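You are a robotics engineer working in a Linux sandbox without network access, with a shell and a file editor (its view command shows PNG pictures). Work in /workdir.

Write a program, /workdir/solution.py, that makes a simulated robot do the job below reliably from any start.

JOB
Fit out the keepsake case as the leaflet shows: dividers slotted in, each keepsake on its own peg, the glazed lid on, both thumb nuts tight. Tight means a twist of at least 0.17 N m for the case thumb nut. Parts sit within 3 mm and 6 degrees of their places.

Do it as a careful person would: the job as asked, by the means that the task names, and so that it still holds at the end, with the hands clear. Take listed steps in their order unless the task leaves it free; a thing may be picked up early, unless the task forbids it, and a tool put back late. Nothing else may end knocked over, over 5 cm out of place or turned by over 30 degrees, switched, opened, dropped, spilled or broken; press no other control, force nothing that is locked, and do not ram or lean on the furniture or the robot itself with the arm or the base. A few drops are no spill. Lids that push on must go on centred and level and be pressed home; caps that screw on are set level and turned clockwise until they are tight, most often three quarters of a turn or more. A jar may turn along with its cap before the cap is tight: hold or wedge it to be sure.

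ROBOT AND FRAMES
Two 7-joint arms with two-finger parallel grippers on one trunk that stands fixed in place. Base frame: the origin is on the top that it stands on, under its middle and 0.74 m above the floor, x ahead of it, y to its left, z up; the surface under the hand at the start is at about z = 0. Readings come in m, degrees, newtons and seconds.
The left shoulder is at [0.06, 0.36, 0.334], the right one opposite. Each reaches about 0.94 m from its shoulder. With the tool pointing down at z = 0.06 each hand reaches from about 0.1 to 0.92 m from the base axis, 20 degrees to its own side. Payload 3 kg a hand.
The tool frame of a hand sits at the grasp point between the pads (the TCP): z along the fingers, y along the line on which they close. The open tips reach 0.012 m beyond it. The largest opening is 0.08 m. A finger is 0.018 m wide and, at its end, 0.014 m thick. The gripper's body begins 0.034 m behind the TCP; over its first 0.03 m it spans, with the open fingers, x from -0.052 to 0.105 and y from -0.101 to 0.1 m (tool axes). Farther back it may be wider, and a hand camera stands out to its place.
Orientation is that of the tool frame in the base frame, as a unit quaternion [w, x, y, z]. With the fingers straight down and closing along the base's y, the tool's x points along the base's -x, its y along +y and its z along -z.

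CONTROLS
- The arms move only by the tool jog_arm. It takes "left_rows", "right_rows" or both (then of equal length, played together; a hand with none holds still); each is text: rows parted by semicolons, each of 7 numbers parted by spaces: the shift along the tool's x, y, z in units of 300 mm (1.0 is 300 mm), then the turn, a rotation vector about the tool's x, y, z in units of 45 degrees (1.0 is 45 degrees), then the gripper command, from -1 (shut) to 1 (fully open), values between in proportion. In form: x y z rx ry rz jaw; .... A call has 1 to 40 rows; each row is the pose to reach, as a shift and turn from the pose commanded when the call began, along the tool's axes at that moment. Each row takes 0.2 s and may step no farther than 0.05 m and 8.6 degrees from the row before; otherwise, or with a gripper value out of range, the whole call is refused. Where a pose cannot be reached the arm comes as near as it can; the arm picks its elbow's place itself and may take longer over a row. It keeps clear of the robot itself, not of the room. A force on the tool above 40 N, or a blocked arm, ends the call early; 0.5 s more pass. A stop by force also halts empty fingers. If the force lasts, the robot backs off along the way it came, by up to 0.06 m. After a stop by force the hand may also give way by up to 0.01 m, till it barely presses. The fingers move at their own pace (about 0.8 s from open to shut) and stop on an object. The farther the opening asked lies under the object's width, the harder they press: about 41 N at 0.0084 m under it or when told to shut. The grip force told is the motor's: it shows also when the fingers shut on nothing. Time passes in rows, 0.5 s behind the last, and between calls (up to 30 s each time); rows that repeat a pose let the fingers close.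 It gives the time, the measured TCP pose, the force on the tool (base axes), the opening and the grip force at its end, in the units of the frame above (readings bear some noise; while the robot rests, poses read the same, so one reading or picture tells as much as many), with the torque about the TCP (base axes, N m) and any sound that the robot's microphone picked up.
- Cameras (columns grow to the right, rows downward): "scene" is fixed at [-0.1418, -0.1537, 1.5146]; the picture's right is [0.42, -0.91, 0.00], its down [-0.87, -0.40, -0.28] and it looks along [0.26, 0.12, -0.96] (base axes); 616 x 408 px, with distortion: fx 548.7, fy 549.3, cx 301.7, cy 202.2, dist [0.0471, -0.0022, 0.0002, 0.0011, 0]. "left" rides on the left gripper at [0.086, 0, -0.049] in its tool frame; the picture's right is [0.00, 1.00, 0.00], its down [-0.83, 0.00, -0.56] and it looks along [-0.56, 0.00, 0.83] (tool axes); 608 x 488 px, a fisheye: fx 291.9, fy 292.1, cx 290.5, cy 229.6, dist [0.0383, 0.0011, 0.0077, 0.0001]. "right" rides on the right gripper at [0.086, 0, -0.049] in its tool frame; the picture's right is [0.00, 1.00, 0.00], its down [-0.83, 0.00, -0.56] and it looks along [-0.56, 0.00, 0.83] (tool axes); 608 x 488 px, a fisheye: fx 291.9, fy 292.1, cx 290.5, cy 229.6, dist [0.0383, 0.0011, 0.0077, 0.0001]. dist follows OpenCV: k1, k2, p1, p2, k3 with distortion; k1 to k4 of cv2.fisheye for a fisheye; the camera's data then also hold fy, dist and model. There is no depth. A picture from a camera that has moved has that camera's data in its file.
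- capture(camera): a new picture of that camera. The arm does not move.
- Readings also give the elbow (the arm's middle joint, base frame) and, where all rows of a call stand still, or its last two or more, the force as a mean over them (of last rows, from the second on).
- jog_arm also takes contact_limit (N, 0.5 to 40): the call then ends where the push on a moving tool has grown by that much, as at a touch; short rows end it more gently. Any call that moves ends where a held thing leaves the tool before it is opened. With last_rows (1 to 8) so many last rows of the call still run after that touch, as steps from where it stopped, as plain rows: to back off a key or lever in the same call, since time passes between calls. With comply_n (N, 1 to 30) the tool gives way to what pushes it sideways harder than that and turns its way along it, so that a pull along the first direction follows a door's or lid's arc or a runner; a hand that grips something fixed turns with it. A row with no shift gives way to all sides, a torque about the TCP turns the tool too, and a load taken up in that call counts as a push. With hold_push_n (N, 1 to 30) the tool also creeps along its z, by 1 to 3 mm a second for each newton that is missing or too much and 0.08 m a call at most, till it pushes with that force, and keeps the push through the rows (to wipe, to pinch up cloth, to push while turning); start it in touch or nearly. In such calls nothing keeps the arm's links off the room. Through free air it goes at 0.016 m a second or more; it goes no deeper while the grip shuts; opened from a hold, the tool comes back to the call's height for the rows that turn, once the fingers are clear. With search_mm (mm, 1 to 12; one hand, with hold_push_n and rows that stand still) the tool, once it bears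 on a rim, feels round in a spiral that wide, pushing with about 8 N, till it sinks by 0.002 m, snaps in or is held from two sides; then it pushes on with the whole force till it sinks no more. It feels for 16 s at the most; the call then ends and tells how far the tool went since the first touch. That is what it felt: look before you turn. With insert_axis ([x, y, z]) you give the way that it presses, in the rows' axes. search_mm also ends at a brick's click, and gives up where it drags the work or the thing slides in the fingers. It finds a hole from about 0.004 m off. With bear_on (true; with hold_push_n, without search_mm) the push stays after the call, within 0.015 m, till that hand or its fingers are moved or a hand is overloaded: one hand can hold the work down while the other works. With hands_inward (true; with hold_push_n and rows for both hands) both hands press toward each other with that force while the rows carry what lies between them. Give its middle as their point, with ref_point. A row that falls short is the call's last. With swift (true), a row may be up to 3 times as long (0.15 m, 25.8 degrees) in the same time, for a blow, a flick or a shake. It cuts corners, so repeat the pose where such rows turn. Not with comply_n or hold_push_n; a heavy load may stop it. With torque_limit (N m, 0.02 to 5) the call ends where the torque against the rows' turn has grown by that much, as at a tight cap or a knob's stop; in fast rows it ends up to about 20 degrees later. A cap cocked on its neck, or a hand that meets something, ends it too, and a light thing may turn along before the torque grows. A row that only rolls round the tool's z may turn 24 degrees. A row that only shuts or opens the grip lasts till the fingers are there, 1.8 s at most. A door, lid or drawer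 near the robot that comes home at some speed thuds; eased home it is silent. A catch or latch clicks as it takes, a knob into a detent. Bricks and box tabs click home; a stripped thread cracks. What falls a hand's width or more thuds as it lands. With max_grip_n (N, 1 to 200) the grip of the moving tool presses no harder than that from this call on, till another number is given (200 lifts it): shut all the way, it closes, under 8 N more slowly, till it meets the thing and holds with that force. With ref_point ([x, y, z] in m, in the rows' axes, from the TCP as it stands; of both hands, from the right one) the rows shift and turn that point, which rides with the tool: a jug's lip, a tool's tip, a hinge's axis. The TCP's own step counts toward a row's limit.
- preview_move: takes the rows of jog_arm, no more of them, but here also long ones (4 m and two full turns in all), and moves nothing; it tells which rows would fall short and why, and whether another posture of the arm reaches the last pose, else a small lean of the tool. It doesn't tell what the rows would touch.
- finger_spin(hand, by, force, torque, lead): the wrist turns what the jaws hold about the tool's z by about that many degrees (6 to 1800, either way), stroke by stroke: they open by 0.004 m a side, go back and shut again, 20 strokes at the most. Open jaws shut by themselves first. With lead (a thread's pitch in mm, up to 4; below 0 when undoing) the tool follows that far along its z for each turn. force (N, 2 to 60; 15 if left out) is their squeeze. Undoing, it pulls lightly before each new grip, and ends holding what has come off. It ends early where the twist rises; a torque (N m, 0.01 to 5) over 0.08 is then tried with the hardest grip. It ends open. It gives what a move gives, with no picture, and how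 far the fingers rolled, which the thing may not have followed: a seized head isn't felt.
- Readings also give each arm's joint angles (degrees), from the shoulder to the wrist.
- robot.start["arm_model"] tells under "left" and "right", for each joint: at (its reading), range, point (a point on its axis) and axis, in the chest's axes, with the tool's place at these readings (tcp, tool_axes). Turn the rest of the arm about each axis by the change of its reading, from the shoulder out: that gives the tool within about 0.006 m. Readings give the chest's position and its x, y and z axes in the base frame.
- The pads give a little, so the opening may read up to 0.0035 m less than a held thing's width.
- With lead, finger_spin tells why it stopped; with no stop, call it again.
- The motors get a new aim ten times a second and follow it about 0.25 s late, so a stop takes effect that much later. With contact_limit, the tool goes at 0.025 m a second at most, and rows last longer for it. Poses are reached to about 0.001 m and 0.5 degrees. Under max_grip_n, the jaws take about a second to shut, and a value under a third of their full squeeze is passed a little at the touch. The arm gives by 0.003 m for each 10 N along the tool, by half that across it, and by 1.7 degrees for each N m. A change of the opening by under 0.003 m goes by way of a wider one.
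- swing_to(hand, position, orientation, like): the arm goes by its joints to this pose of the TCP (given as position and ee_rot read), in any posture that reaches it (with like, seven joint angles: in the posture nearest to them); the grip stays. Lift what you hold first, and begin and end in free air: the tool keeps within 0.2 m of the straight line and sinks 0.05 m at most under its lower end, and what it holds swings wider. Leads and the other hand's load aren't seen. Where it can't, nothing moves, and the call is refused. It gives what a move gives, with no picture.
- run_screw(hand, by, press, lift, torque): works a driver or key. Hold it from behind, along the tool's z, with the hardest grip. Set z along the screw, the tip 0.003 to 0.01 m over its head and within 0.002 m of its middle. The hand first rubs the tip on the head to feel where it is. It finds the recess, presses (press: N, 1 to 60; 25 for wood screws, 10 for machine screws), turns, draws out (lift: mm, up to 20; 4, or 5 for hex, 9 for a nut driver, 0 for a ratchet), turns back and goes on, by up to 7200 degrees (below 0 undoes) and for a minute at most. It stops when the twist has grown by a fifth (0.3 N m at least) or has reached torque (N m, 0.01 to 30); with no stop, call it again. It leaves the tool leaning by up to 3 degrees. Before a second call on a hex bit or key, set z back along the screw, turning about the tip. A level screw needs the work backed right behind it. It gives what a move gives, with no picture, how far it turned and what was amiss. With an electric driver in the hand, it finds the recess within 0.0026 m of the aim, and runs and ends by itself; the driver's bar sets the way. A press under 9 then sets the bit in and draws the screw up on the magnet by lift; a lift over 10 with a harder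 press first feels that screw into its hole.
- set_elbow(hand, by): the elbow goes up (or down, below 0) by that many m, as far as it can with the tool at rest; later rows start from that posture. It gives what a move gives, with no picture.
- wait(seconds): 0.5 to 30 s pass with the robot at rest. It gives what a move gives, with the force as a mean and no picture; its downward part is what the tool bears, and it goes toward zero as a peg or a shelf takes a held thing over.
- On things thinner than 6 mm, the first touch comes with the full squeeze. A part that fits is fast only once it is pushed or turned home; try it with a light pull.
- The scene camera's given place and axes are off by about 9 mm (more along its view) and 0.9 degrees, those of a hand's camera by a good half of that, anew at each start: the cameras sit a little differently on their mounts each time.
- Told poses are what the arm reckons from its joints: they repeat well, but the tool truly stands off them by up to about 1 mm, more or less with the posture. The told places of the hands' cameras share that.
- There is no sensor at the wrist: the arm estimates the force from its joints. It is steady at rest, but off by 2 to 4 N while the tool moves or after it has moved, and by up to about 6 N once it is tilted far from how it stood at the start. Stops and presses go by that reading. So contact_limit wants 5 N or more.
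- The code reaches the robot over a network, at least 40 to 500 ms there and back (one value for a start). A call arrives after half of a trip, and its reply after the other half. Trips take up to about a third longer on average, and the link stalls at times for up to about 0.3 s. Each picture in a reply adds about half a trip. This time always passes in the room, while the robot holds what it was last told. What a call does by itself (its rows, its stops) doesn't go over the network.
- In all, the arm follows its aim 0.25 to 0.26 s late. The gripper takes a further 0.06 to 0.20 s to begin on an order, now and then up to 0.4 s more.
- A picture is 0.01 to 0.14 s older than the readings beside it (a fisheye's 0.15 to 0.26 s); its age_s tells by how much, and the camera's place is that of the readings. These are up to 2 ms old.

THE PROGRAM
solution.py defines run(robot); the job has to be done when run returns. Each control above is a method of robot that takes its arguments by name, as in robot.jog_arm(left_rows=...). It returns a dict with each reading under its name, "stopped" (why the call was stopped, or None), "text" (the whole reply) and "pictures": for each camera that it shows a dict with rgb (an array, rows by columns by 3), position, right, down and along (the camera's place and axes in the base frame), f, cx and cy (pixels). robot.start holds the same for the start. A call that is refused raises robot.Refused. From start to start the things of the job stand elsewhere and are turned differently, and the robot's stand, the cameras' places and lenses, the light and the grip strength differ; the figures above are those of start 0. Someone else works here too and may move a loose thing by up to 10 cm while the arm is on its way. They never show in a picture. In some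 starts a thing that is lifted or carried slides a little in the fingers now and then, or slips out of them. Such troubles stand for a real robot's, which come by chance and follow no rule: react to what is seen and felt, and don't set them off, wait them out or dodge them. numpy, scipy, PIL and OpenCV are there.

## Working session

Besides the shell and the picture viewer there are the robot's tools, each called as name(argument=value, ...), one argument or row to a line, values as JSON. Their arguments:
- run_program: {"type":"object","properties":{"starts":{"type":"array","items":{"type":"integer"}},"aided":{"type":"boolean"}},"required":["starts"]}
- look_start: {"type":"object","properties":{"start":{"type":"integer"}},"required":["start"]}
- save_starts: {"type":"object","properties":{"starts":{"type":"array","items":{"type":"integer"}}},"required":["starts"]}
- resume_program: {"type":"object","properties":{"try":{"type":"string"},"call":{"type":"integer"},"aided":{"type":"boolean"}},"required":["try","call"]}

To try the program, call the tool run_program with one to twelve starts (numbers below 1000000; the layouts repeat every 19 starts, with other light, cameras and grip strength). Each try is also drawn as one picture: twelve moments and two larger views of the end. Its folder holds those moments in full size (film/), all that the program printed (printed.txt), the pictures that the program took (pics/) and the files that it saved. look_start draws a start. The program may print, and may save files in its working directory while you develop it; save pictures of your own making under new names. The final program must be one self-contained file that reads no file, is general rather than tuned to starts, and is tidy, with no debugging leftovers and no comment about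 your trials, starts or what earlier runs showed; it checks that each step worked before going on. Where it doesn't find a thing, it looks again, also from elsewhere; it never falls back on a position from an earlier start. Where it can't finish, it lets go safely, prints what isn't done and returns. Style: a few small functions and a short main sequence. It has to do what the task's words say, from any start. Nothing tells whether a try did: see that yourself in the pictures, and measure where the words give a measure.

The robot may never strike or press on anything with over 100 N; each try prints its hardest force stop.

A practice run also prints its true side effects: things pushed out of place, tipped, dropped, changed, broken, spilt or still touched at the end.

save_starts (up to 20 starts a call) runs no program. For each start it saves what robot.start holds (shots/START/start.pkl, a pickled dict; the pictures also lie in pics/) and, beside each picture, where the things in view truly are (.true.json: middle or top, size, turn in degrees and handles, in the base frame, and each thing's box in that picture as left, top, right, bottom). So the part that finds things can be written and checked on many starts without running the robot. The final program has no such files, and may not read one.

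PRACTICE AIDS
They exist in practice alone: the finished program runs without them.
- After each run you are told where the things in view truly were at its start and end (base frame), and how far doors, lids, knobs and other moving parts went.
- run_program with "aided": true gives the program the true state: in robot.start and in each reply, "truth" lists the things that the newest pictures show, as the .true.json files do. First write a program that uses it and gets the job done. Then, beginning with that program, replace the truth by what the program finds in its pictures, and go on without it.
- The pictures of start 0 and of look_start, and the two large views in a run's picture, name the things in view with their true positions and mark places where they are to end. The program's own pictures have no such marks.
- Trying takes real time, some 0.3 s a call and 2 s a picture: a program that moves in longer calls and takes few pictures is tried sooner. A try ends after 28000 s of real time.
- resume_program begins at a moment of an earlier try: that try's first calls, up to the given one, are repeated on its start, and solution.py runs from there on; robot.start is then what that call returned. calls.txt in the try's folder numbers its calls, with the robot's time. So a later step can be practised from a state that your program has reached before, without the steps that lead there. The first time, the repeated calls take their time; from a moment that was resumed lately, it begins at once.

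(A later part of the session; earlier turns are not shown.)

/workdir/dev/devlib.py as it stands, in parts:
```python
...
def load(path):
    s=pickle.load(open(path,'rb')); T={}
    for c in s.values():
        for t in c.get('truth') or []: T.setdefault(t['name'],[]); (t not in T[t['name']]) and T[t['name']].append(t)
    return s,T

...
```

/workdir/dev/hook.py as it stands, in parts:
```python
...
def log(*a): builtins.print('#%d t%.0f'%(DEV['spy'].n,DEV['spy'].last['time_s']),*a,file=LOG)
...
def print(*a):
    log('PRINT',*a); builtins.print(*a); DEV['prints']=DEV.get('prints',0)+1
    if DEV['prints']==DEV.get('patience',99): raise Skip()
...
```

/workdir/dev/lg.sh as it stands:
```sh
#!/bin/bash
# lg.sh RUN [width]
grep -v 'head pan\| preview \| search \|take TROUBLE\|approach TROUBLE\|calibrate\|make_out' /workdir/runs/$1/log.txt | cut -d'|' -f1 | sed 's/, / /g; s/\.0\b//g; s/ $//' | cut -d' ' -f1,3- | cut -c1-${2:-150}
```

```bash
cd /workdir/dev; sed -n '676,700p' ../runs/032_start87/calls.txt | cut -c1-260; python - <<'E'
import pickle
for s in [76,86,87,88,90,92,94,59,61,64,65,70]:
    m=pickle.load(open(f'/workdir/runs/032_start{s}/meta.pkl','rb'))
    L=[l for l in open(f'/workdir/runs/032_start{s}/log.txt') if 'finger_spin' in l or ' wring ' in l]
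    print('--',s)
    ev=[(int(l.split()[0][1:]),('spin '+l.split('rolled: ')[1].split("'")[0]+(' STOP' if 'STOP' in l else '')) if 'finger_spin' in l else 'wring '+l.split()[3]) for l in L]
    first=ev[0][0]
    for k,sh in m['shots'].items():
        if k>first:
            n=[(t['centre'][:2],t['foot_top_z'][0],t['yaw']) for t in sh['truth'] if t['name']=='case thumb nut' and t['centre'][2]>.04]
            c=[(t['centre'][:2],t['yaw']) for t in sh['truth'] if t['name']=='keepsake case']
            if n and any(0<k-e[0]<9 for e in ev): ev.append((k,'      '+str(n)+' '+str(c)))
    out=[]
    for e in sorted(ev): print(*e)
    if s==87: break
E
```

```text
676 1158.4 s finger_spin
677 1159.4 s wait
678 1159.5 s capture
679 1160.3 s jog_arm
680 1162.3 s jog_arm
681 1163.8 s jog_arm
682 1165.0 s jog_arm
683 1166.2 s jog_arm
684 1167.3 s jog_arm
685 1168.5 s jog_arm
686 1169.6 s jog_arm
687 1170.8 s jog_arm
688 1172.0 s jog_arm
689 1173.1 s jog_arm
690 1174.3 s jog_arm
691 1175.4 s jog_arm
692 1176.6 s jog_arm
693 1177.8 s jog_arm
694 1179.3 s jog_arm
695 1190.8 s finger_spin
696 1191.8 s wait
697 1191.9 s capture
698 1192.7 s jog_arm
699 1194.9 s jog_arm
700 1196.4 s jog_arm
-- 76
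535 spin 360.0
537       [([0.402, -0.019], 0.08, -45.0)] [([0.403, 0.114], -90.0)]
539 spin 910.0
541       [([0.4, -0.019], 0.077, 125.0)] [([0.401, 0.114], -91.0)]
543 spin 852.0 STOP
545       [([0.398, -0.019], 0.075, -59.0)] [([0.4, 0.114], -91.0)]
561 wring 0.33
567       [([0.398, -0.019], 0.075, -73.0)] [([0.401, 0.114], -91.0)]
574       [([0.398, -0.019], 0.075, -73.0)] [([0.401, 0.114], -91.0)]
577       [([0.398, -0.019], 0.075, -73.0)] [([0.401, 0.114], -91.0)]
580       [([0.398, -0.019], 0.075, -73.0)] [([0.401, 0.114], -91.0)]
593 spin 360.0
595       [([0.403, 0.247], 0.08, 3.0), ([0.398, -0.019], 0.075, -73.0)] [([0.401, 0.114], -91.0)]
597 spin 1070.0
599       [([0.403, 0.247], 0.077, 9.0), ([0.398, -0.019], 0.075, -73.0)] [([0.401, 0.114], -91.0)]
601 spin 714.0 STOP
603       [([0.403, 0.247], 0.075, -9.0), ([0.398, -0.019], 0.075, -73.0)] [([0.401, 0.114], -91.0)]
619 wring 0.28
625       [([0.403, 0.247], 0.075, -22.0), ([0.398, -0.019], 0.075, -73.0)] [([0.401, 0.114], -91.0)]
-- 86
553 spin 360.0
555       [([0.403, 0.081], 0.08, -44.0)] [([0.404, 0.214], -90.0)]
557 spin 1070.0
559       [([0.404, 0.081], 0.077, -36.0)] [([0.404, 0.214], -90.0)]
561 spin 779.0
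563       [([0.404, 0.081], 0.075, -55.0)] [([0.404, 0.214], -90.0)]
579 wring 0.19
580 spin 240.0
582       [([0.403, 0.08], 0.075, -63.0)] [([0.404, 0.213], -90.0)]
598 wring 0.20
604       [([0.402, 0.08], 0.075, -63.0)] [([0.404, 0.213], -91.0)]
611       [([0.402, 0.08], 0.075, -63.0)] [([0.404, 0.213], -91.0)]
614       [([0.402, 0.08], 0.075, -63.0)] [([0.404, 0.213], -91.0)]
617       [([0.402, 0.08], 0.075, -63.0)] [([0.404, 0.213], -91.0)]
630 spin 360.0
632       [([0.404, 0.346], 0.081, 0.0), ([0.402, 0.08], 0.075, -63.0)] [([0.403, 0.213], -90.0)]
634 spin 910.0
636       [([0.404, 0.352], 0.078, 170.0), ([0.402, 0.086], 0.075, -63.0)] [([0.403, 0.219], -90.0)]
638 spin 900.0
640       [([0.398, 0.356], 0.075, -11.0), ([0.401, 0.09], 0.075, -62.0)] [([0.4, 0.223], -89.0)]
656 wring 0.12
657 spin 240.0
659       [([0.394, 0.359], 0.075, 161.0), ([0.401, 0.094], 0.075, -61.0)] [([0.398, 0.226], -89.0)]
675 wring 0.20
681       [([0.395, 0.36], 0.075, 155.0), ([0.401, 0.094], 0.075, -61.0)] [([0.398, 0.227], -89.0)]
-- 87
668 spin 360.0
670       [([0.406, 0.08], 0.08, -166.0)] [([0.405, 0.213], -90.0)]
672 spin 1040.0
674       [([0.405, 0.08], 0.077, -126.0)] [([0.405, 0.213], -90.0)]
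676 spin 764.0 STOP
678       [([0.403, 0.08], 0.075, 175.0)] [([0.404, 0.213], -90.0)]
694 wring 0.07
695 spin 1.0 STOP
697       [([0.404, 0.08], 0.075, 174.0)] [([0.404, 0.213], -90.0)]
713 wring 0.17
714 spin 29.0 STOP
716       [([0.405, 0.08], 0.075, 173.0)] [([0.405, 0.213], -90.0)]
732 wring 0.16
733 spin 1.0 STOP
735       [([0.407, 0.081], 0.075, 173.0)] [([0.406, 0.214], -90.0)]
751 wring 0.11
752 spin 1.0 STOP
754       [([0.407, 0.081], 0.075, 172.0)] [([0.406, 0.214], -89.0)]
756 spin 29.0 STOP
758       [([0.407, 0.081], 0.075, 172.0)] [([0.406, 0.214], -90.0)]
774 wring 0.04
```

```bash
cd /workdir/dev; cat x10.py
```

```text
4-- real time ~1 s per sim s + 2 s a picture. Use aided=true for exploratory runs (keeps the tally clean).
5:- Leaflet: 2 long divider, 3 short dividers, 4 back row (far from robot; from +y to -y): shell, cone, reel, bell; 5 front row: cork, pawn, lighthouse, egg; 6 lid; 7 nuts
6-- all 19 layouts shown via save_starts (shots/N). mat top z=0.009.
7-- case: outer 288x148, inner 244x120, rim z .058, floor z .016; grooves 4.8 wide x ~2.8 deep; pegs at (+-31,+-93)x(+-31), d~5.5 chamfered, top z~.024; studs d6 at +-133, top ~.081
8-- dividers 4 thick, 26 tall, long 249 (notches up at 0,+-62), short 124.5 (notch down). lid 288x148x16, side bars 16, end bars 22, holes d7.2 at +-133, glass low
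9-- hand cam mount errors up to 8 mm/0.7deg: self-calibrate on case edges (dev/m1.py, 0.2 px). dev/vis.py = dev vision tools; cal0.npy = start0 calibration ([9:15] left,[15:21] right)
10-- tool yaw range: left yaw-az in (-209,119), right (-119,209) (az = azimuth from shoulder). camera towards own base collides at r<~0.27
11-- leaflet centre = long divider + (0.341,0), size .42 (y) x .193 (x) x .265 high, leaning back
--
14-- pose convention: [x,y,z,yaw,pitch,roll], R=Rz Ry Rx DOWN; yaw 0 camera at -x; pitch>0 raises camera
15:- keepsake holes d6.4 with chamfer to ~8. nut hole ~6.2 no chamfer. Tool-down reach: radius from own shoulder 0.27..0.80 (joint 4 limit inside). tracking error ~0.5mm/0.2deg.
16-- runs/006_start0/shots.pkl: in-hand and close views (right cam) of start 0; runs/004_start0/shots.pkl: case/lid/mast views
17-- hand body: bottom face x+-13,y+-95 at z=-36, wider +-22 behind; block at x -27..-52,y+-16,z<-40; camera block x 72..105, y+-12, lowest corner (86,-40),(105,-70)
18-- lying keepsake: pick pitch -33 (camera towards its top, h=17mm) place +57 (h>=26) or pick +50 (h=18) place -40 (h=28)
19-- profiles guess (r,z mm): see core SHAPES. reel top is red, bottom tan w/ hole
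20-- runs/007_start{1,4}/shots.pkl: survey (rs0-2, ls0-2) + calibration (rc0-3, lc0-3) views with truth. dev/show.py PKL names -> /tmp/a.png
21-- final code is built from dev/p1_geom.py, p2_*.py ... (concatenated). 
--


def main(robot):
    b=Bench(robot,leaflet_parts()); pr=builtins.print
    for b.arm in b.arms:
        b.arm.move(raised(b.arm.aim, max(0, 0.37 - b.arm.aim[2]))); b.park()
    arm=b.arms[1]; b.arm=arm; S=np.array([MM]*3+[1]*3); arm.gap=.042
    def feel(a,z,step=.004):
        for row in rows_between([arm.aim,np.array(z)*S],step,8):
            arm.jog([row]*2); l=robot.last; F=np.array(l['right_contact_force'])
            if np.linalg.norm(F)>7 or l['stopped']: break
        pr(a,mm(arm.at),'lag',mm(arm.at-row),'F',F,'T',l['right_wrist_torque'],J(arm),str(l['stopped'])[:60])
    L=[t for t in robot.start['truth'] if t['name']=='keepsake case'][0]['centre']
    if L[1]<.2:
        top=np.array([114,-11,124,178.7,0,0])*S
        arm.move(*b.route(arm,top)); arm.move(np.array([114,-11,50,178.7,0,0])*S)
        feel('mast',[114,-11,8,178.7,0,0],.002); robot.capture(camera='scene'); robot.capture(camera='left')
        arm.move(top)
    else:
        for yaw,z in ((30,130),(-30,130),(60,130),(30,170),(30,100),(0,130),(60,60)):
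            top=np.array([560,-200,z,yaw,0,0])*S
            arm.move(raised(arm.aim,max(0,.1-arm.aim[2])),raised(top,max(0,.1-top[2])),top) if arm.aim[2]<.3 else arm.move(*b.route(arm,top))
            arm.move(np.array([620-abs(yaw)*.7,-200,z,yaw,0,0])*S)
            feel('wall',[690,-200,z,yaw,0,0])
            if yaw==30 and z==130: robot.capture(camera='scene')
            arm.move(top)
```

```bash
cd /workdir/dev; cat > n2.py <<'E'
import pickle,sys,numpy as np
for s in sys.argv[1:]:
    m=pickle.load(open(f'/workdir/runs/{s}/meta.pkl','rb'))
    L=[l for l in open(f'/workdir/runs/{s}/log.txt')]
    starts=[int(l.split()[0][1:]) for l in L if '===== thumb nut' in l]+[10**6]
    for a,b in zip(starts,starts[1:]):
        ev=[(int(l.split()[0][1:]),('s'+l.split('rolled: ')[1].split(".0'")[0]+('!' if 'STOP' in l else '')) if 'finger_spin' in l else 'w'+l.split()[3]) for l in L if ('finger_spin' in l or ' wring ' in l) and a<=int(l.split()[0][1:])<b]
        if not ev: continue
        k0=max(k for k in m['shots'] if k<ev[0][0]); sh=m['shots'][k0]
        nuts=[t for t in sh['truth'] if t['name']=='case thumb nut']
        n=max(nuts,key=lambda t:t['centre'][2]); c=np.array(n['centre'][:2]); y=n['yaw']; tot=0; out=[]; pend=0
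        cy=[t['yaw'] for t in sh['truth'] if t['name']=='keepsake case'][0]; y-=cy
        items=sorted(ev+[(k,None) for k in m['shots'] if ev[0][0]<k<=ev[-1][0]+9])
        for k,e in items:
            if e:
                out.append(e)
                if e[0]=='s': pend+=float(e[1:].rstrip('!'))
            else:
                tr=m['shots'][k]['truth']; nuts=[t for t in tr if t['name']=='case thumb nut' and np.linalg.norm(t['centre'][:2]-c)<.03]
                if not nuts: continue
                cy=[t['yaw'] for t in tr if t['name']=='keepsake case'][0]
                y2=nuts[0]['yaw']-cy; d=y-y2; d=d+360*np.floor((pend+25-d)/360); tot+=d; y=y2; pend=0; out.append('[%d]'%tot)
        w=[l for l in L if ' take width' in l and a<=int(l.split()[0][1:])<b]
        print(s[4:],sh['hand'][0],w[-1].split()[4],' '.join(out))
E
python n2.py 032_start{76,86,87,88,90,92,94,59,61,64,65,70}; grep -h "grip" ../runs/032_start87/printed.txt | head
```

```text
start76 l 23.5 s360 [360] s910 [1269] s852! [1813] w0.33 [1827]
start76 r 23.7 s360 [364] s1070 [1438] s714! [2176] w0.28 [2189]
start86 r 23.8 s360 [362] s1070 [1434] s779 [2173] w0.19 s240 [2181] w0.20 [2180]
start86 l 23.8 s360 [359] s910 [1269] s900 [2171] w0.12 s240 [2359] w0.20 [2365]
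start87 l 23.7 s360 [357] s1040 [1397] s764! [2176] w0.07 s1! [2177] w0.17 s29! [2178] w0.16 s1! [2178] w0.11 s1! [2180] s29! [2179] w0.04
start88 l 23.9 s360 [362] s910 [1276] s907 [2171] w0.15 s12! [2178] w0.20 [2179]
start88 r 23.7 s360 [362] s1070 [1433] s739! [2174] w0.16 s172! [2179] w0.21 [2180]
start90 r 24.1 s360 [360] s900 [1257] s900 [2147] w0.27 [1826]
start90 r 23.4 s360 [357] s910 [1266] s900 [2165] w0.25 [2183]
start92 l 24.0 s360 [359] s910 [1268] s900 [2157] w0.18 s1! [2180] w0.25 [2181]
start92 l 24.0 s360 [360] s910 [1269] s900 [2159] w0.10 s157! [2183] w0.20 [2183]
start94 l 24.1 s360 [352] s1070 [1422] s724! [2164] w0.15 s16! [2165] w0.17 s22! [2167] w0.00 s21! [2168] w0.25 [2168]
start94 l 23.8 s360 [358] s910 [1268] s900 [2168] w0.17 s22! [2176] w0.20 [2177]
start59 l 24.2 s360 [361] s910 [1271] s900 [2161] w0.21 [2185]
start59 l 23.6 s360 [359] s1040 [1399] s775! [2173] w0.29 [2182]
start61 l 24.0 s360 [359] s910 [1266] s900 [2162] w0.31 [2187]
start61 r 24.0 s360 [359] s1050 [1408] s749! [2173] w0.33 [2186]
start64 l 23.4 s360 [360] s1080 [1439] s724! [2173] w0.15 s30! [2183] w0.21 [2184]
start65 l 24.1 s360 [361] s910 [1271] s900 [2167] w0.09 s2! [2180] w0.10 s2! [2181] w0.23 [2182]
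start65 l 23.8 s360 [377] s880 [1258] s900 [2155] s146! [2313] w0.13 s17! [2318] w0.04 s81! [2319] w0.13 s224! [2320] w0.16 s80! [2321] w0.10
start70 r 24.1 s360 [360] s900 [1261] s900 [2161] w0.21 [2181]
start70 l 24.0 s360 [363] s900 [1268] s867! [1815] s240 [1816] w0.09 s2! [1821] w0.18 s2! [1822] w0.27 [1823]
```

```bash
cd /workdir/dev; ./lg.sh 032_start64 190 | awk '/===== urchin/{p=1} /===== pine/{p=0} p' ; echo ......; ./lg.sh 032_start64 190 | tail -32; grep calibrate ../runs/032_start64/log.txt | cut -c1-200
```

```text
#183 ===== urchin shell cpu 82
#190 approach left [589.8 -84.6 21.4 -135 0 0] direct True
#195 TRUTH-CHANGE urchin shell [0.589 -0.084 0.011] -> [0.604 -0.169 0.011] tilt 0
#195 close_in TROUBLE it is not where it was 0.89/87 0.90/87 0.45/184 0.08/97
#195 PRINT urchin shell: it is not where it was
#209 look_closer at [602 -172 9] err [-2.3 -2.8 -1.9] tilt 0/0 doubtful False
#212 approach left [601.7 -171.8 20.1 -15 -0 0] direct True
#221 close_in at [601 -169 9] err [-3 -0.3 -1.7] tilt 0/0
#225 take width 28.5 in hand [-0.5 0.1 -22.6 14.9 -0 0.3]
#230 look_at_load change [0 0 0 -0 0 0] at [437 306 77] err [0.5 -0.4 0.4] tilt 7/7
#230 take_aim goal [436.6 303.8 39.5 -45.5 -0 6.7] case [406.2 212.4 9 -90.5] [0.406 0.213 0.046]
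#232 lower left 5.6 lag [-0.1 -1 5.6 -0.1] F [0.6 -1.7 0.7 0.08 0.26 -0.04]
#232 goes_in MISS
#238 look_at_load change [0 0 0 -0 0 0] at [438 305 78] err [0.6 -0.6 -0.2] tilt 7/7
#238 take_aim goal [437 303.6 39.7 -45.4 -0 6.8] case [406.2 212.2 9 -90.4] [0.406 0.213 0.046]
#240 lower left 6.2 lag [0.4 -0.6 6.2 0.2] F [0.5 -0.5 0.4 -0.15 0.19 0]
#240 goes_in MISS
#246 look_at_load change [0 0 0 -0 0 0] at [438 305 78] err [0.6 -0.4 0.2] tilt 7/7
#246 take_aim goal [435.7 305.1 39.4 -45.4 0 6.7] case [406.2 212.4 9 -90.4] [0.406 0.213 0.046]
#248 lower left 7.9 lag [0.4 0.6 7.9 0.1] F [1.9 -0.4 2 0.06 0.41 0.15]
#248 goes_in MISS
#254 look_at_load change [0 0 0 -0 0 0] at [437 305 77] err [-0.2 -0.9 0.2] tilt 7/7
#254 take_aim goal [437.9 302.6 38.9 -45.5 0 6.7] case [405.9 212.4 9 -90.5] [0.406 0.213 0.046]
#256 lower left 6.3 lag [-0.3 -0.4 6.3 -0.2] F [0.6 -0.4 1 -0.14 0.12 0.04]
#256 goes_in MISS
#257 PRINT urchin shell: it does not go in
#263 lower left 4.8 lag [0.9 -0 4.8 0.3] F [0.8 -0.7 -0.1 0.05 0.12 -0.01]
#266 set_down BAD at [260 -20 20] err [-177 -326 -56.9] tilt 0/7
#272 TRUTH-CHANGE urchin shell [0.437 0.306 0.077] -> [0.257 -0.018 0.02] tilt 0
#316 look_closer at [257 -18 20] err [0.2 0.4 -0.3] tilt 0/0 doubtful False
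#318 tuck right [-138 41 118 126 -36 79 -4] -> [34 -32 -58 127 -28 74 -11]
#321 approach left [257.2 -17.6 30.7 -75 0 -0] direct True
#330 close_in at [256 -19 20] err [-0.9 -0.8 -0.5] tilt 0/0
#334 take width 28.2 in hand [0.1 0.1 -22.3 74.7 -0.3 0]
#339 look_at_load change [0 0 0 -0 0 -0] at [437 306 77] err [0.6 -0.6 -0.3] tilt 6/7
#339 take_aim goal [437.5 306.3 39 -0.4 0.1 6.8] case [405.7 213.3 9 -90.4] [0.406 0.213 0.046]
#340 goes_in MISS
#346 look_at_load change [0 0 0 -0 0 -0] at [436 306 77] err [2.2 0.2 2.3] tilt 7/7
#346 take_aim goal [436.3 306.1 38.7 -90.3 0.2 6.7] case [407.9 212.6 9 -90.4] [0.406 0.213 0.046]
#347 goes_in MISS
#353 look_at_load change [0 0 0 -0 0 -0] at [438 306 78] err [2.5 -0.4 1.6] tilt 7/7
#353 take_aim goal [437.7 305.2 38.8 -90.2 0.1 6.7] case [407.6 212 9 -90.4] [0.406 0.213 0.046]
#355 lower left 9 lag [-0.1 0.8 9 -0.1] F [4.9 -0.1 1.6 0.07 0.34 -0.01]
#355 goes_in MISS
#361 look_at_load change [0 0 0 -0 0 -0] at [438 304 78] err [2.4 1.1 1.8] tilt 6/6
#361 take_aim goal [437.5 306.8 39 -90.3 0.1 6.7] case [407.9 213.5 9 -90.4] [0.405 0.213 0.046]
#363 lower left 9.3 lag [-0.2 -0.7 9.3 -0] F [2.5 -0.3 0.7 0.08 0.3 -0.15]
#363 goes_in MISS
#364 PRINT urchin shell: it does not go in
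#370 lower left 1.2 lag [-0.3 0.4 1.2 -0.2] F [1.3 0.2 0.6 -0.03 0.18 0.2]
#373 set_down BAD at [360 0 20] err [-76 -303 -56] tilt 0/6
#377 TRUTH-CHANGE urchin shell [0.436 0.303 0.076] -> [0.361 0.002 0.02] tilt 0
#379 tuck left [103 21 -141 128 14 69 -45] -> [33 -32 -58 127 -28 74 -11]
#413 look_closer at [361 1 20] err [0.4 -0.6 -0.1] tilt 0/0 doubtful False
#415 tuck right [103 21 -141 128 14 69 -45] -> [34 -32 -58 127 -28 74 -11]
#418 approach left [361.4 1.4 30.9 -150 -0 0] direct True
#427 close_in at [362 -0 20] err [0.8 -2.2 0.1] tilt 0/0
#431 take width 27.8 in hand [-0.4 -0.1 -22.6 149.7 0.2 0.3]
#436 look_at_load change [-0 0 0 0 0 -0] at [436 305 78] err [-1 -2.5 0.3] tilt 6/6
#436 take_aim goal [435.7 303.6 39.3 -0.2 0.1 7.5] case [405.3 212.2 9 -90.2] [0.405 0.213 0.046]
#438 lower left 7.2 lag [-0.4 -0.7 7.2 0.3] F [1.6 0.8 0.9 -0.12 0.22 0.02]
#438 goes_in MISS
#444 look_at_load change [-0 0 0 0 0 -0] at [437 304 77] err [-1.3 -1.6 1.4] tilt 7/6
#444 take_aim goal [439.1 303.6 39.3 -0.2 0.1 7.4] case [405.4 212.3 9 -90.3] [0.405 0.213 0.046]
#446 lower left 8.1 lag [0.1 -0 8.1 -0.1] F [0.4 1.2 0 -0.37 0.2 0.09]
#446 goes_in MISS
#452 look_at_load change [-0 0 0 0 0 -0] at [436 305 78] err [-1.6 -2.2 0.8] tilt 6/10
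#452 take_aim goal [437.5 305.3 39.5 -0.2 0.1 7.5] case [405.5 212.3 9 -90.3] [0.405 0.213 0.046]
#453 goes_in MISS
#459 look_at_load change [-0 0 0 0 0 -0] at [437 304 78] err [-1 -1.7 0.7] tilt 7/11
#459 take_aim goal [437.7 301.9 39.3 -0.2 0.1 7.5] case [405.5 212.5 9 -90.2] [0.405 0.213 0.046]
#460 goes_in MISS
#461 PRINT urchin shell: it does not go in
#467 lower left 3.3 lag [0.2 -0.2 3.3 0.3] F [1 -0.6 0.7 0.04 0.3 0.09]
#470 set_down BAD at [340 0 20] err [-98 -306 -56.9] tilt 0/11
#474 TRUTH-CHANGE urchin shell [0.438 0.306 0.077] -> [0.342 0.001 0.02] tilt 0
#476 tuck left [96 23 -134 128 17 70 -48] -> [33 -32 -57 127 -28 74 -11]
#518 look_closer at [342 1 20] err [-0.2 -0.2 0] tilt 0/0 doubtful False
#520 tuck right [104 20 -142 128 14 68 -45] -> [34 -32 -58 127 -28 74 -11]
#523 approach left [341.8 0.8 31 -150 0 0] direct True
#532 close_in at [342 -1 20] err [0.5 -1.6 0.4] tilt 0/0
#536 take width 28.2 in hand [0.7 -0 -22 149.7 -0.1 0.1]
#541 look_at_load change [-0 0 0 -0 0 0] at [436 306 78] err [2.4 -0.4 1] tilt 6/7
#541 take_aim goal [438.3 303.7 38.7 -150 -0 -7] case [405.2 211.8 9 -90.1] [0.405 0.213 0.046]
#542 goes_in MISS
#548 look_at_load change [-0 0 0 -0 0 0] at [436 305 77] err [2.8 -0.4 1.1] tilt 7/7
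#548 take_aim goal [438.3 303.9 38.9 -150.1 -0.1 -6.9] case [405.1 211.9 9 -90.1] [0.405 0.213 0.046]
#549 goes_in MISS
#555 look_at_load change [-0 0 0 -0 0 0] at [436 305 77] err [2.2 -0.1 0.8] tilt 7/7
#555 take_aim goal [439.7 305 38.6 -150 -0.1 -7] case [404.9 211.9 9 -90.1] [0.405 0.213 0.046]
#556 goes_in MISS
#562 look_at_load change [-0 0 0 -0 0 0] at [436 305 77] err [2.2 0.1 1.4] tilt 7/7
#562 take_aim goal [436.2 304.6 38.6 -149.8 -0.1 -7.1] case [404.9 213 9 -89.9] [0.405 0.214 0.046]
#563 goes_in MISS
#564 PRINT urchin shell: it does not go in
#564 SKIP urchin shell
#570 lower left 2.4 lag [1 -0.7 2.4 0] F [2.1 1.2 -0.3 -0.16 0.45 0.17]
#573 set_down BAD at [320 0 20] err [-114 -305 -56] tilt 0/7
......
#1071 take_aim goal [405.4 82.3 90.1 -89.7 -0.1 -0.3] case [404.6 214.3 9 -89.7] [0.404 0.216 0.046]
#1073 lower left 6.9 lag [-0.2 -0.8 6.9 0] F [1.5 0 0.1 -0.21 0.27 0.01]
#1074 finger_spin  None ['fingers rolled: 360' 'strokes: 4'] [48 10 -8 148 6 21 -56]
#1078 finger_spin  None ['fingers rolled: 1080' 'strokes: 7'] [-23 21 56 146 -40 27 -202]
#1082 finger_spin STOP the twist at the wrist rose to the torque asked for ['fingers rolled: 724' 'strokes: 7' 'stopped: the twist at the wrist rose to the torque asked for'] [4 13 32 148 -1
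#1084 TRUTH-CHANGE painted egg [0.373 0.123 0.034] -> [0.37 0.123 0.034] tilt 0
#1084 TRUTH-CHANGE table bell [0.435 0.123 0.035] -> [0.432 0.122 0.035] tilt 0
#1100 wring 0.15 [4 13 32 148 -19 22 -61]
#1101 finger_spin STOP the twist at the wrist rose to the torque asked for ['fingers rolled: 30' 'strokes: 2' 'stopped: the twist at the wrist rose to the torque asked for'] [-3 14 38 148 -2
#1119 wring 0.21 [4 14 32 148 -18 22 -62]
#1119 tighten [{'name': 'case thumb nut' 'centre': [0.402 0.082 0.08] 'size': [0.025 0.025 0.01] 'yaw': -68 'tilt': 0 'foot_top_z': [0.075 0.085]} {'name': 'case thumb nut' 'centre': [0.09 0
#1125 check_seat at [402 80 79] err [-0.8 -1.7 -1] tilt 0/0 fit [0.8 0.1 -0.3 -0 0.2 -1] sup 0.80
#1125 ===== thumb nut cpu 216
#1131 approach right [90.3 214.2 16.2 105 -15 -0] direct False
#1140 close_in at [90 213 5] err [0.4 0.2 -0.3] tilt 0/0
#1144 take width 24 in hand [-6.5 0 -15.3 -104.8 -3.8 -14.4]
#1148 lower left 1.7 lag [0.6 0.9 1.7 0.3] F [1.9 -0.3 3.2 -0.12 0.04 0.16]
#1151 set_down BAD at [460 -20 14] err [57 -102 -66] tilt 0/0
#1155 TRUTH-CHANGE case thumb nut [0.403 0.082 0.08] -> [0.461 -0.018 0.014] tilt 0
#1164 look_closer at [461 -19 14] err [0.1 -0.8 -0.3] tilt 0/0 doubtful False
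#1165 jog_arm  None ['right hand out of reach approached as far as the arm can: row 9 (row 9: joint 5 6 at its end (1 is at the shoulder); short by 0.02 m and 2 degrees)']
#1167 jog_arm  None ['right hand out of reach approached as far as the arm can: row 1 (row 1: joint 5 6 at its end (1 is at the shoulder); short by 0.038 m and 4 degrees)']
#1168 tuck right [-65 2 85 128 164 -33 -148] -> [34 -32 -58 127 -28 74 -11]
#1171 approach left [461.1 -18.8 24.2 -120 -0 0] direct True
#1180 close_in at [460 -20 13] err [-1 -2.4 -0.8] tilt 0/0
#1184 take width 23.7 in hand [0.7 0 -15.5 119.7 0 -0]
#1184 take_aim TROUBLE no hand finds room to get there
#1184 PRINT thumb nut: no hand finds room to get there
#1186 jog_arm STOP stopped in row 1 (left hand): the held thing left the tool; the commanded pose is now the measured one ['stopped in row 1 (left hand): the held thing left the tool; the co
#1186 PRINT The hand does not come free: it slipped out of the fingers
#1190 TRUTH-CHANGE case thumb nut [0.461 -0.018 0.014] -> [0.452 -0.01 0.014] tilt 0
#1191 END cpu 226 rss 265 MB
#34 t50 calibrate right mount [-2.1, -0.8, -0.5, -0.1, 0.2, -0.0] case [407.2, 214.5, 9.0, -90.1, 0.0, 0.0] | 
#64 t101 calibrate left mount [-0.0, 0.9, 10.2, -0.6, -0.6, -0.2] case [407.1, 214.9, 9.0, -90.2, 0.0, 0.0] | 
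```

```bash
cd /workdir/dev; ./lg.sh 032_start92 260 | awk '/===== urchin/{p=1} /===== pine/{p=0} p' ; echo ......; ./lg.sh 032_start59 260 | awk '/===== thumb/{p=1} p' | head -24; echo .....; ./lg.sh 032_start61 190 | awk '/===== urchin/{p=1} /===== pine/{p=0} p'
```

```text
#184 ===== urchin shell cpu 69
#187 approach right [605.5 -174.8 15.8 45 -15 0] direct False
#196 close_in at [605 -175 11] err [-0.2 -0.4 -0.2] tilt 0/0
#200 take width 29 in hand [-6.3 -0 -15.3 -46.2 10.5 -10.9]
#204 lower left 1.6 lag [-0.6 -0.6 1.6 0.2] F [0.6 -1.2 -0.6 0.16 -0.09 0.16]
#207 set_down BAD at [300 -40 20] err [-305 135 9] tilt 0/0
#211 TRUTH-CHANGE urchin shell [0.605 -0.175 0.011] -> [0.3 -0.041 0.02] tilt 0
#220 look_closer at [301 -41 20] err [0.7 0.2 -0.1] tilt 0/0 doubtful False
#222 jog_arm  None ['right hand out of reach approached as far as the arm can: row 8 (row 8: joint 5 6 at its end (1 is at the shoulder); short by 0.012 m and 2 degrees)']
#223 jog_arm  None ['right hand out of reach approached as far as the arm can: row 1 (row 1: joint 5 6 at its end (1 is at the shoulder); short by 0.011 m and 1 degrees)']
#224 jog_arm  None ['right hand out of reach approached as far as the arm can: row 2 (row 2: joint 5 6 at its end (1 is at the shoulder); short by 0.019 m and 3 degrees)']
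#225 jog_arm  None ['right hand out of reach approached as far as the arm can: row 1 (row 1: joint 5 6 at its end (1 is at the shoulder); short by 0.011 m and 1 degrees)']
#226 jog_arm  None ['right hand out of reach approached as far as the arm can: row 2 (row 2: joint 5 6 at its end (1 is at the shoulder); short by 0.02 m and 4 degrees)']
#227 jog_arm  None ['right hand out of reach approached as far as the arm can: row 1 (row 1: joint 5 6 at its end (1 is at the shoulder); short by 0.011 m and 1 degrees)']
#228 jog_arm  None ['right hand out of reach approached as far as the arm can: row 2 (row 2: joint 5 6 at its end (1 is at the shoulder); short by 0.019 m and 3 degrees)']
#229 jog_arm  None ['right hand out of reach approached as far as the arm can: row 1 (row 1: joint 5 6 at its end (1 is at the shoulder); short by 0.011 m and 1 degrees)']
#234 jog_arm  None ['right hand out of reach approached as far as the arm can: row 1 (row 1: joint 5 6 at its end (1 is at the shoulder); short by 0.01 m and 2 degrees)']
#235 jog_arm  None ['right hand out of reach approached as far as the arm can: row 1 (row 1: joint 5 6 at its end (1 is at the shoulder); short by 0.011 m and 1 degrees)']
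#236 jog_arm  None ['right hand out of reach approached as far as the arm can: row 1 (row 1: joint 5 6 at its end (1 is at the shoulder); short by 0.01 m and 2 degrees)']
#237 jog_arm  None ['right hand out of reach approached as far as the arm can: row 1 (row 1: joint 5 6 at its end (1 is at the shoulder); short by 0.012 m and 1 degrees)']
#238 jog_arm  None ['right hand out of reach approached as far as the arm can: row 1 (row 1: joint 5 6 at its end (1 is at the shoulder); short by 0.01 m and 2 degrees)']
#239 jog_arm  None ['right hand out of reach approached as far as the arm can: row 1 (row 1: joint 5 6 at its end (1 is at the shoulder); short by 0.012 m and 1 degrees)']
#240 jog_arm  None ['right hand out of reach approached as far as the arm can: row 1 (row 1: joint 5 6 at its end (1 is at the shoulder); short by 0.015 m and 3 degrees)']
#241 jog_arm  None ['right hand out of reach approached as far as the arm can: row 1 (row 1: joint 5 6 at its end (1 is at the shoulder); short by 0.019 m and 0 degrees)']
#241 PRINT urchin shell: the right hand is stuck
#243 jog_arm  None ['right hand out of reach approached as far as the arm can: row 1 (row 1: joint 5 6 at its end (1 is at the shoulder); short by 0.009 m and 0 degrees)']
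#243 PRINT The hand does not come free: the right hand did not get through
#244 jog_arm  None ['right hand out of reach approached as far as the arm can: row 1 (row 1: joint 5 6 at its end (1 is at the shoulder); short by 0.015 m and 3 degrees)']
#245 jog_arm  None ['right hand out of reach approached as far as the arm can: row 1 (row 1: joint 5 6 at its end (1 is at the shoulder); short by 0.019 m and 0 degrees)']
#246 jog_arm  None ['right hand out of reach approached as far as the arm can: row 1 (row 1: joint 5 6 at its end (1 is at the shoulder); short by 0.015 m and 3 degrees)']
#247 jog_arm  None ['right hand out of reach approached as far as the arm can: row 1 (row 1: joint 5 6 at its end (1 is at the shoulder); short by 0.019 m and 0 degrees)']
#248 jog_arm  None ['right hand out of reach approached as far as the arm can: row 1 (row 1: joint 5 6 at its end (1 is at the shoulder); short by 0.015 m and 3 degrees)']
#249 jog_arm  None ['right hand out of reach approached as far as the arm can: row 1 (row 1: joint 5 6 at its end (1 is at the shoulder); short by 0.019 m and 0 degrees)']
#250 jog_arm  None ['right hand out of reach approached as far as the arm can: row 1 (row 1: joint 5 6 at its end (1 is at the shoulder); short by 0.015 m and 3 degrees)']
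#251 jog_arm  None ['right hand out of reach approached as far as the arm can: row 1 (row 1: joint 5 6 at its end (1 is at the shoulder); short by 0.019 m and 0 degrees)']
#251 PRINT No look from there: the right hand is stuck
#252 jog_arm  None ['right hand out of reach approached as far as the arm can: row 1 (row 1: joint 5 6 at its end (1 is at the shoulder); short by 0.015 m and 3 degrees)']
#253 jog_arm  None ['right hand out of reach approached as far as the arm can: row 1 (row 1: joint 5 6 at its end (1 is at the shoulder); short by 0.019 m and 0 degrees)']
#254 jog_arm  None ['right hand out of reach approached as far as the arm can: row 1 (row 1: joint 5 6 at its end (1 is at the shoulder); short by 0.015 m and 3 degrees)']
#255 jog_arm  None ['right hand out of reach approached as far as the arm can: row 1 (row 1: joint 5 6 at its end (1 is at the shoulder); short by 0.019 m and 0 degrees)']
#256 jog_arm  None ['right hand out of reach approached as far as the arm can: row 1 (row 1: joint 5 6 at its end (1 is at the shoulder); short by 0.017 m and 3 degrees)']
#257 jog_arm  None ['right hand out of reach approached as far as the arm can: row 1 (row 1: joint 5 6 at its end (1 is at the shoulder); short by 0.019 m and 0 degrees)']
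#258 jog_arm  None ['right hand out of reach approached as far as the arm can: row 1 (row 1: joint 5 6 at its end (1 is at the shoulder); short by 0.017 m and 3 degrees)']
#259 jog_arm  None ['right hand out of reach approached as far as the arm can: row 1 (row 1: joint 5 6 at its end (1 is at the shoulder); short by 0.019 m and 0 degrees)']
#259 PRINT No look from there: the right hand is stuck
#260 jog_arm  None ['right hand out of reach approached as far as the arm can: row 1 (row 1: joint 5 6 at its end (1 is at the shoulder); short by 0.01 m and 2 degrees)']
#261 tuck right [-110 11 119 138 -165 -32 103] -> [34 -32 -58 127 -28 74 -11]
#299 look_closer at [300 -42 20] err [0.3 -0.6 -0.1] tilt 0/0 doubtful False
#302 approach left [300.3 -41.6 30.9 -135 -0 0] direct True
#311 close_in at [301 -41 20] err [0.5 -0.5 -0] tilt 0/0
#315 take width 28.5 in hand [-0.4 0 -21.8 134.8 -0 -0.1]
#320 look_at_load change [0 0 0 0 0 0] at [453 180 77] err [0.1 0.4 -0.2] tilt 6/8
#320 take_aim goal [452.8 179.8 38.5 -39.3 -0 6.9] case [432.6 85.2 9 -84.4] [0.432 0.086 0.046]
#322 lower left 1.9 lag [0 -0.8 1.9 -0.3] F [-0.2 1.6 2.3 -0.25 0.01 -0.02]
#328 check_seat at [454 181 28] err [0.4 -0.5 0] tilt 0/0 fit [-0.2 -0.6 0.9 0 -0.3 0.2] sup 0.89
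......
#528 ===== thumb nut cpu 110
#547 approach left [76.8 -74.6 15.7 0 0 -0] direct True
#556 close_in at [77 -74 5] err [-0.3 -0.3 -0] tilt 0/0
#560 jog_arm  None ["left hand out of reach approached as far as the arm can: row 3 (row 3: the arm would meet the robot's body; short by 0.019 m and 0 degrees)"]
#560 PRINT thumb nut: the left hand did not get through
#566 lower left 2.2 lag [0.1 -0.3 2.2 -0.3] F [-1.9 1.3 -1.8 -0.19 -0.21 0.21]
#569 set_down BAD at [280 -140 14] err [78 -72 0] tilt 0/0
#573 TRUTH-CHANGE case thumb nut [0.202 -0.068 0.014] -> [0.28 -0.141 0.014] tilt 0
#581 look_closer at [280 -141 14] err [0.5 -0.3 -0.3] tilt 0/0 doubtful False
#584 approach left [280.5 -141.3 24.2 -75 -0 -0] direct True
#593 close_in at [280 -141 14] err [0.1 -0.4 -0.3] tilt 0/0
#597 take width 24.2 in hand [-0 0 -15.4 75 -0.1 -0.1]
#602 look_at_load change [0 0 0 -0 0 -0] at [402 -20 96] err [0.1 -0.2 -0.3] tilt 0/0
#602 take_aim goal [402.5 -19.9 89.2 -89.6 0.2 0] case [402 112.3 9 -89.7] [0.402 0.113 0.046]
#604 lower left 6.7 lag [-0.1 0.4 6.7 0.1] F [-0.7 0.7 -2.3 -0.04 -0.17 -0.03]
#605 finger_spin  None ['fingers rolled: 360' 'strokes: 3'] [-22 48 68 130 -64 50 -180]
#609 finger_spin  None ['fingers rolled: 910' 'strokes: 6'] [-16 40 61 131 -57 42 -194]
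#613 finger_spin  None ['fingers rolled: 900' 'strokes: 6'] [-14 38 59 131 -55 41 -196]
#615 TRUTH-CHANGE painted egg [0.371 0.02 0.034] -> [0.368 0.021 0.034] tilt 0
#615 TRUTH-CHANGE table bell [0.433 0.021 0.035] -> [0.43 0.021 0.035] tilt 0
#631 wring 0.21 [12 23 34 134 -27 29 -56]
#631 tighten [{'name': 'case thumb nut' 'centre': [0.399 -0.019 0.08] 'size': [0.025 0.025 0.01] 'yaw': 29 'tilt': 0 'foot_top_z': [0.075 0.085]} {'name': 'case thumb nut' 'centre': [0.202 -0.068 0.014] 'size': [0.025 0.025 0.01] 'yaw': -17 'tilt': 0 'foot_top
#637 check_seat at [399 -20 79] err [0.5 0 -1] tilt 0/0 fit [0.7 -0.2 -0.3 0 0 -0.6] sup 0.84
#637 ===== thumb nut cpu 120
.....
#184 ===== urchin shell cpu 69
#187 approach right [287.1 -118.8 30.7 90 -0 0] direct True
#196 close_in at [288 -120 20] err [-0.5 0.1 0.1] tilt 0/0
#200 take width 28.8 in hand [-0.2 -0.1 -21.4 -90.2 -0.2 -0.1]
#205 look_at_load change [-0 -0 -0 0 0 -0] at [430 210 78] err [0.1 0.4 1.5] tilt 7/11
#205 take_aim goal [429.4 209.7 38.1 134.8 -0 -6.7] case [399 118.3 9 -90.3] [0.399 0.117 0.046]
#207 lower left 8 lag [-0.2 -0.1 8 0.1] F [-0.7 -0.6 0.3 -0.13 -0.01 -0.21]
#207 goes_in MISS
#213 look_at_load change [-0 -0 -0 0 0 -0] at [430 210 78] err [0.4 0.3 1.7] tilt 6/11
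#213 take_aim goal [429.2 209.9 37.9 134.7 -0.1 -6.8] case [399 118.4 9 -90.3] [0.399 0.118 0.046]
#215 lower left 7.5 lag [-0.2 -0.8 7.5 0.1] F [-1 -0.4 -0.1 0.05 -0.15 -0.05]
#215 goes_in MISS
#221 look_at_load change [-0 -0 -0 0 0 -0] at [430 212 78] err [0.8 0.5 1.7] tilt 6/11
#221 take_aim goal [430.5 208.7 38.1 134.7 -0.1 -6.8] case [398.8 118.4 9 -90.3] [0.399 0.118 0.046]
#223 lower left 9.4 lag [-0.2 0.8 9.4 0] F [-0.7 -1 0.2 0.09 -0.02 0.01]
#223 goes_in MISS
#229 look_at_load change [-0 -0 -0 0 0 -0] at [430 211 77] err [0.6 -0 1.3] tilt 6/11
#229 take_aim goal [428.1 211.1 38.3 134.7 0.1 -6.7] case [398.8 118.4 9 -90.3] [0.399 0.118 0.046]
#231 lower left 10 lag [-0.6 0.3 10 0.1] F [-0.8 0.7 0.6 -0.02 -0.07 0.09]
#231 goes_in MISS
#232 PRINT urchin shell: it does not go in
#238 lower left 3.8 lag [-0.7 0 3.8 -0.2] F [0.7 -0.4 1 0.03 0.12 -0.12]
#241 set_down BAD at [340 -80 20] err [-89 -291 -56] tilt 0/11
#245 TRUTH-CHANGE urchin shell [0.429 0.211 0.076] -> [0.34 -0.08 0.02] tilt 0
#287 look_closer at [340 -79 20] err [-0.1 1.3 -0.1] tilt 0/0 doubtful False
#290 tuck left [102 21 -141 128 14 68 -46] -> [34 -32 -58 127 -28 74 -11]
#293 approach right [339.9 -78.7 30.9 90 0 0] direct True
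#302 close_in at [339 -79 20] err [-0.7 0.6 0.2] tilt 0/0
#306 take width 28.5 in hand [-0 0.1 -22 -89.9 0.2 -0.1]
#311 look_at_load change [0 -0 0 -0 0 -0] at [430 211 78] err [-0.1 0.1 0.4] tilt 7/7
#311 take_aim goal [430.7 210.8 38.9 -45.3 -0.2 6.7] case [399.3 118.2 9 -90.3] [0.399 0.118 0.046]
#313 lower left 7.8 lag [-0.3 -0.4 7.8 -0.1] F [0.3 -0.6 -0.1 0.02 -0.14 -0.06]
#313 goes_in MISS
#319 look_at_load change [0 -0 0 -0 0 -0] at [431 211 78] err [-0 -0.2 -0.4] tilt 7/7
#319 take_aim goal [428.5 208.3 38.8 -45.3 -0.2 6.7] case [399.3 118.3 9 -90.3] [0.399 0.118 0.046]
#321 lower left 2.4 lag [0.7 0.5 2.4 -0.1] F [0.5 -0.2 1.8 -0.05 -0.05 -0.01]
#327 check_seat at [430 210 28] err [-0.4 0.5 0] tilt 0/0 fit [-0.2 -1 0.9 -0 -0.5 0.6] sup 0.86
```

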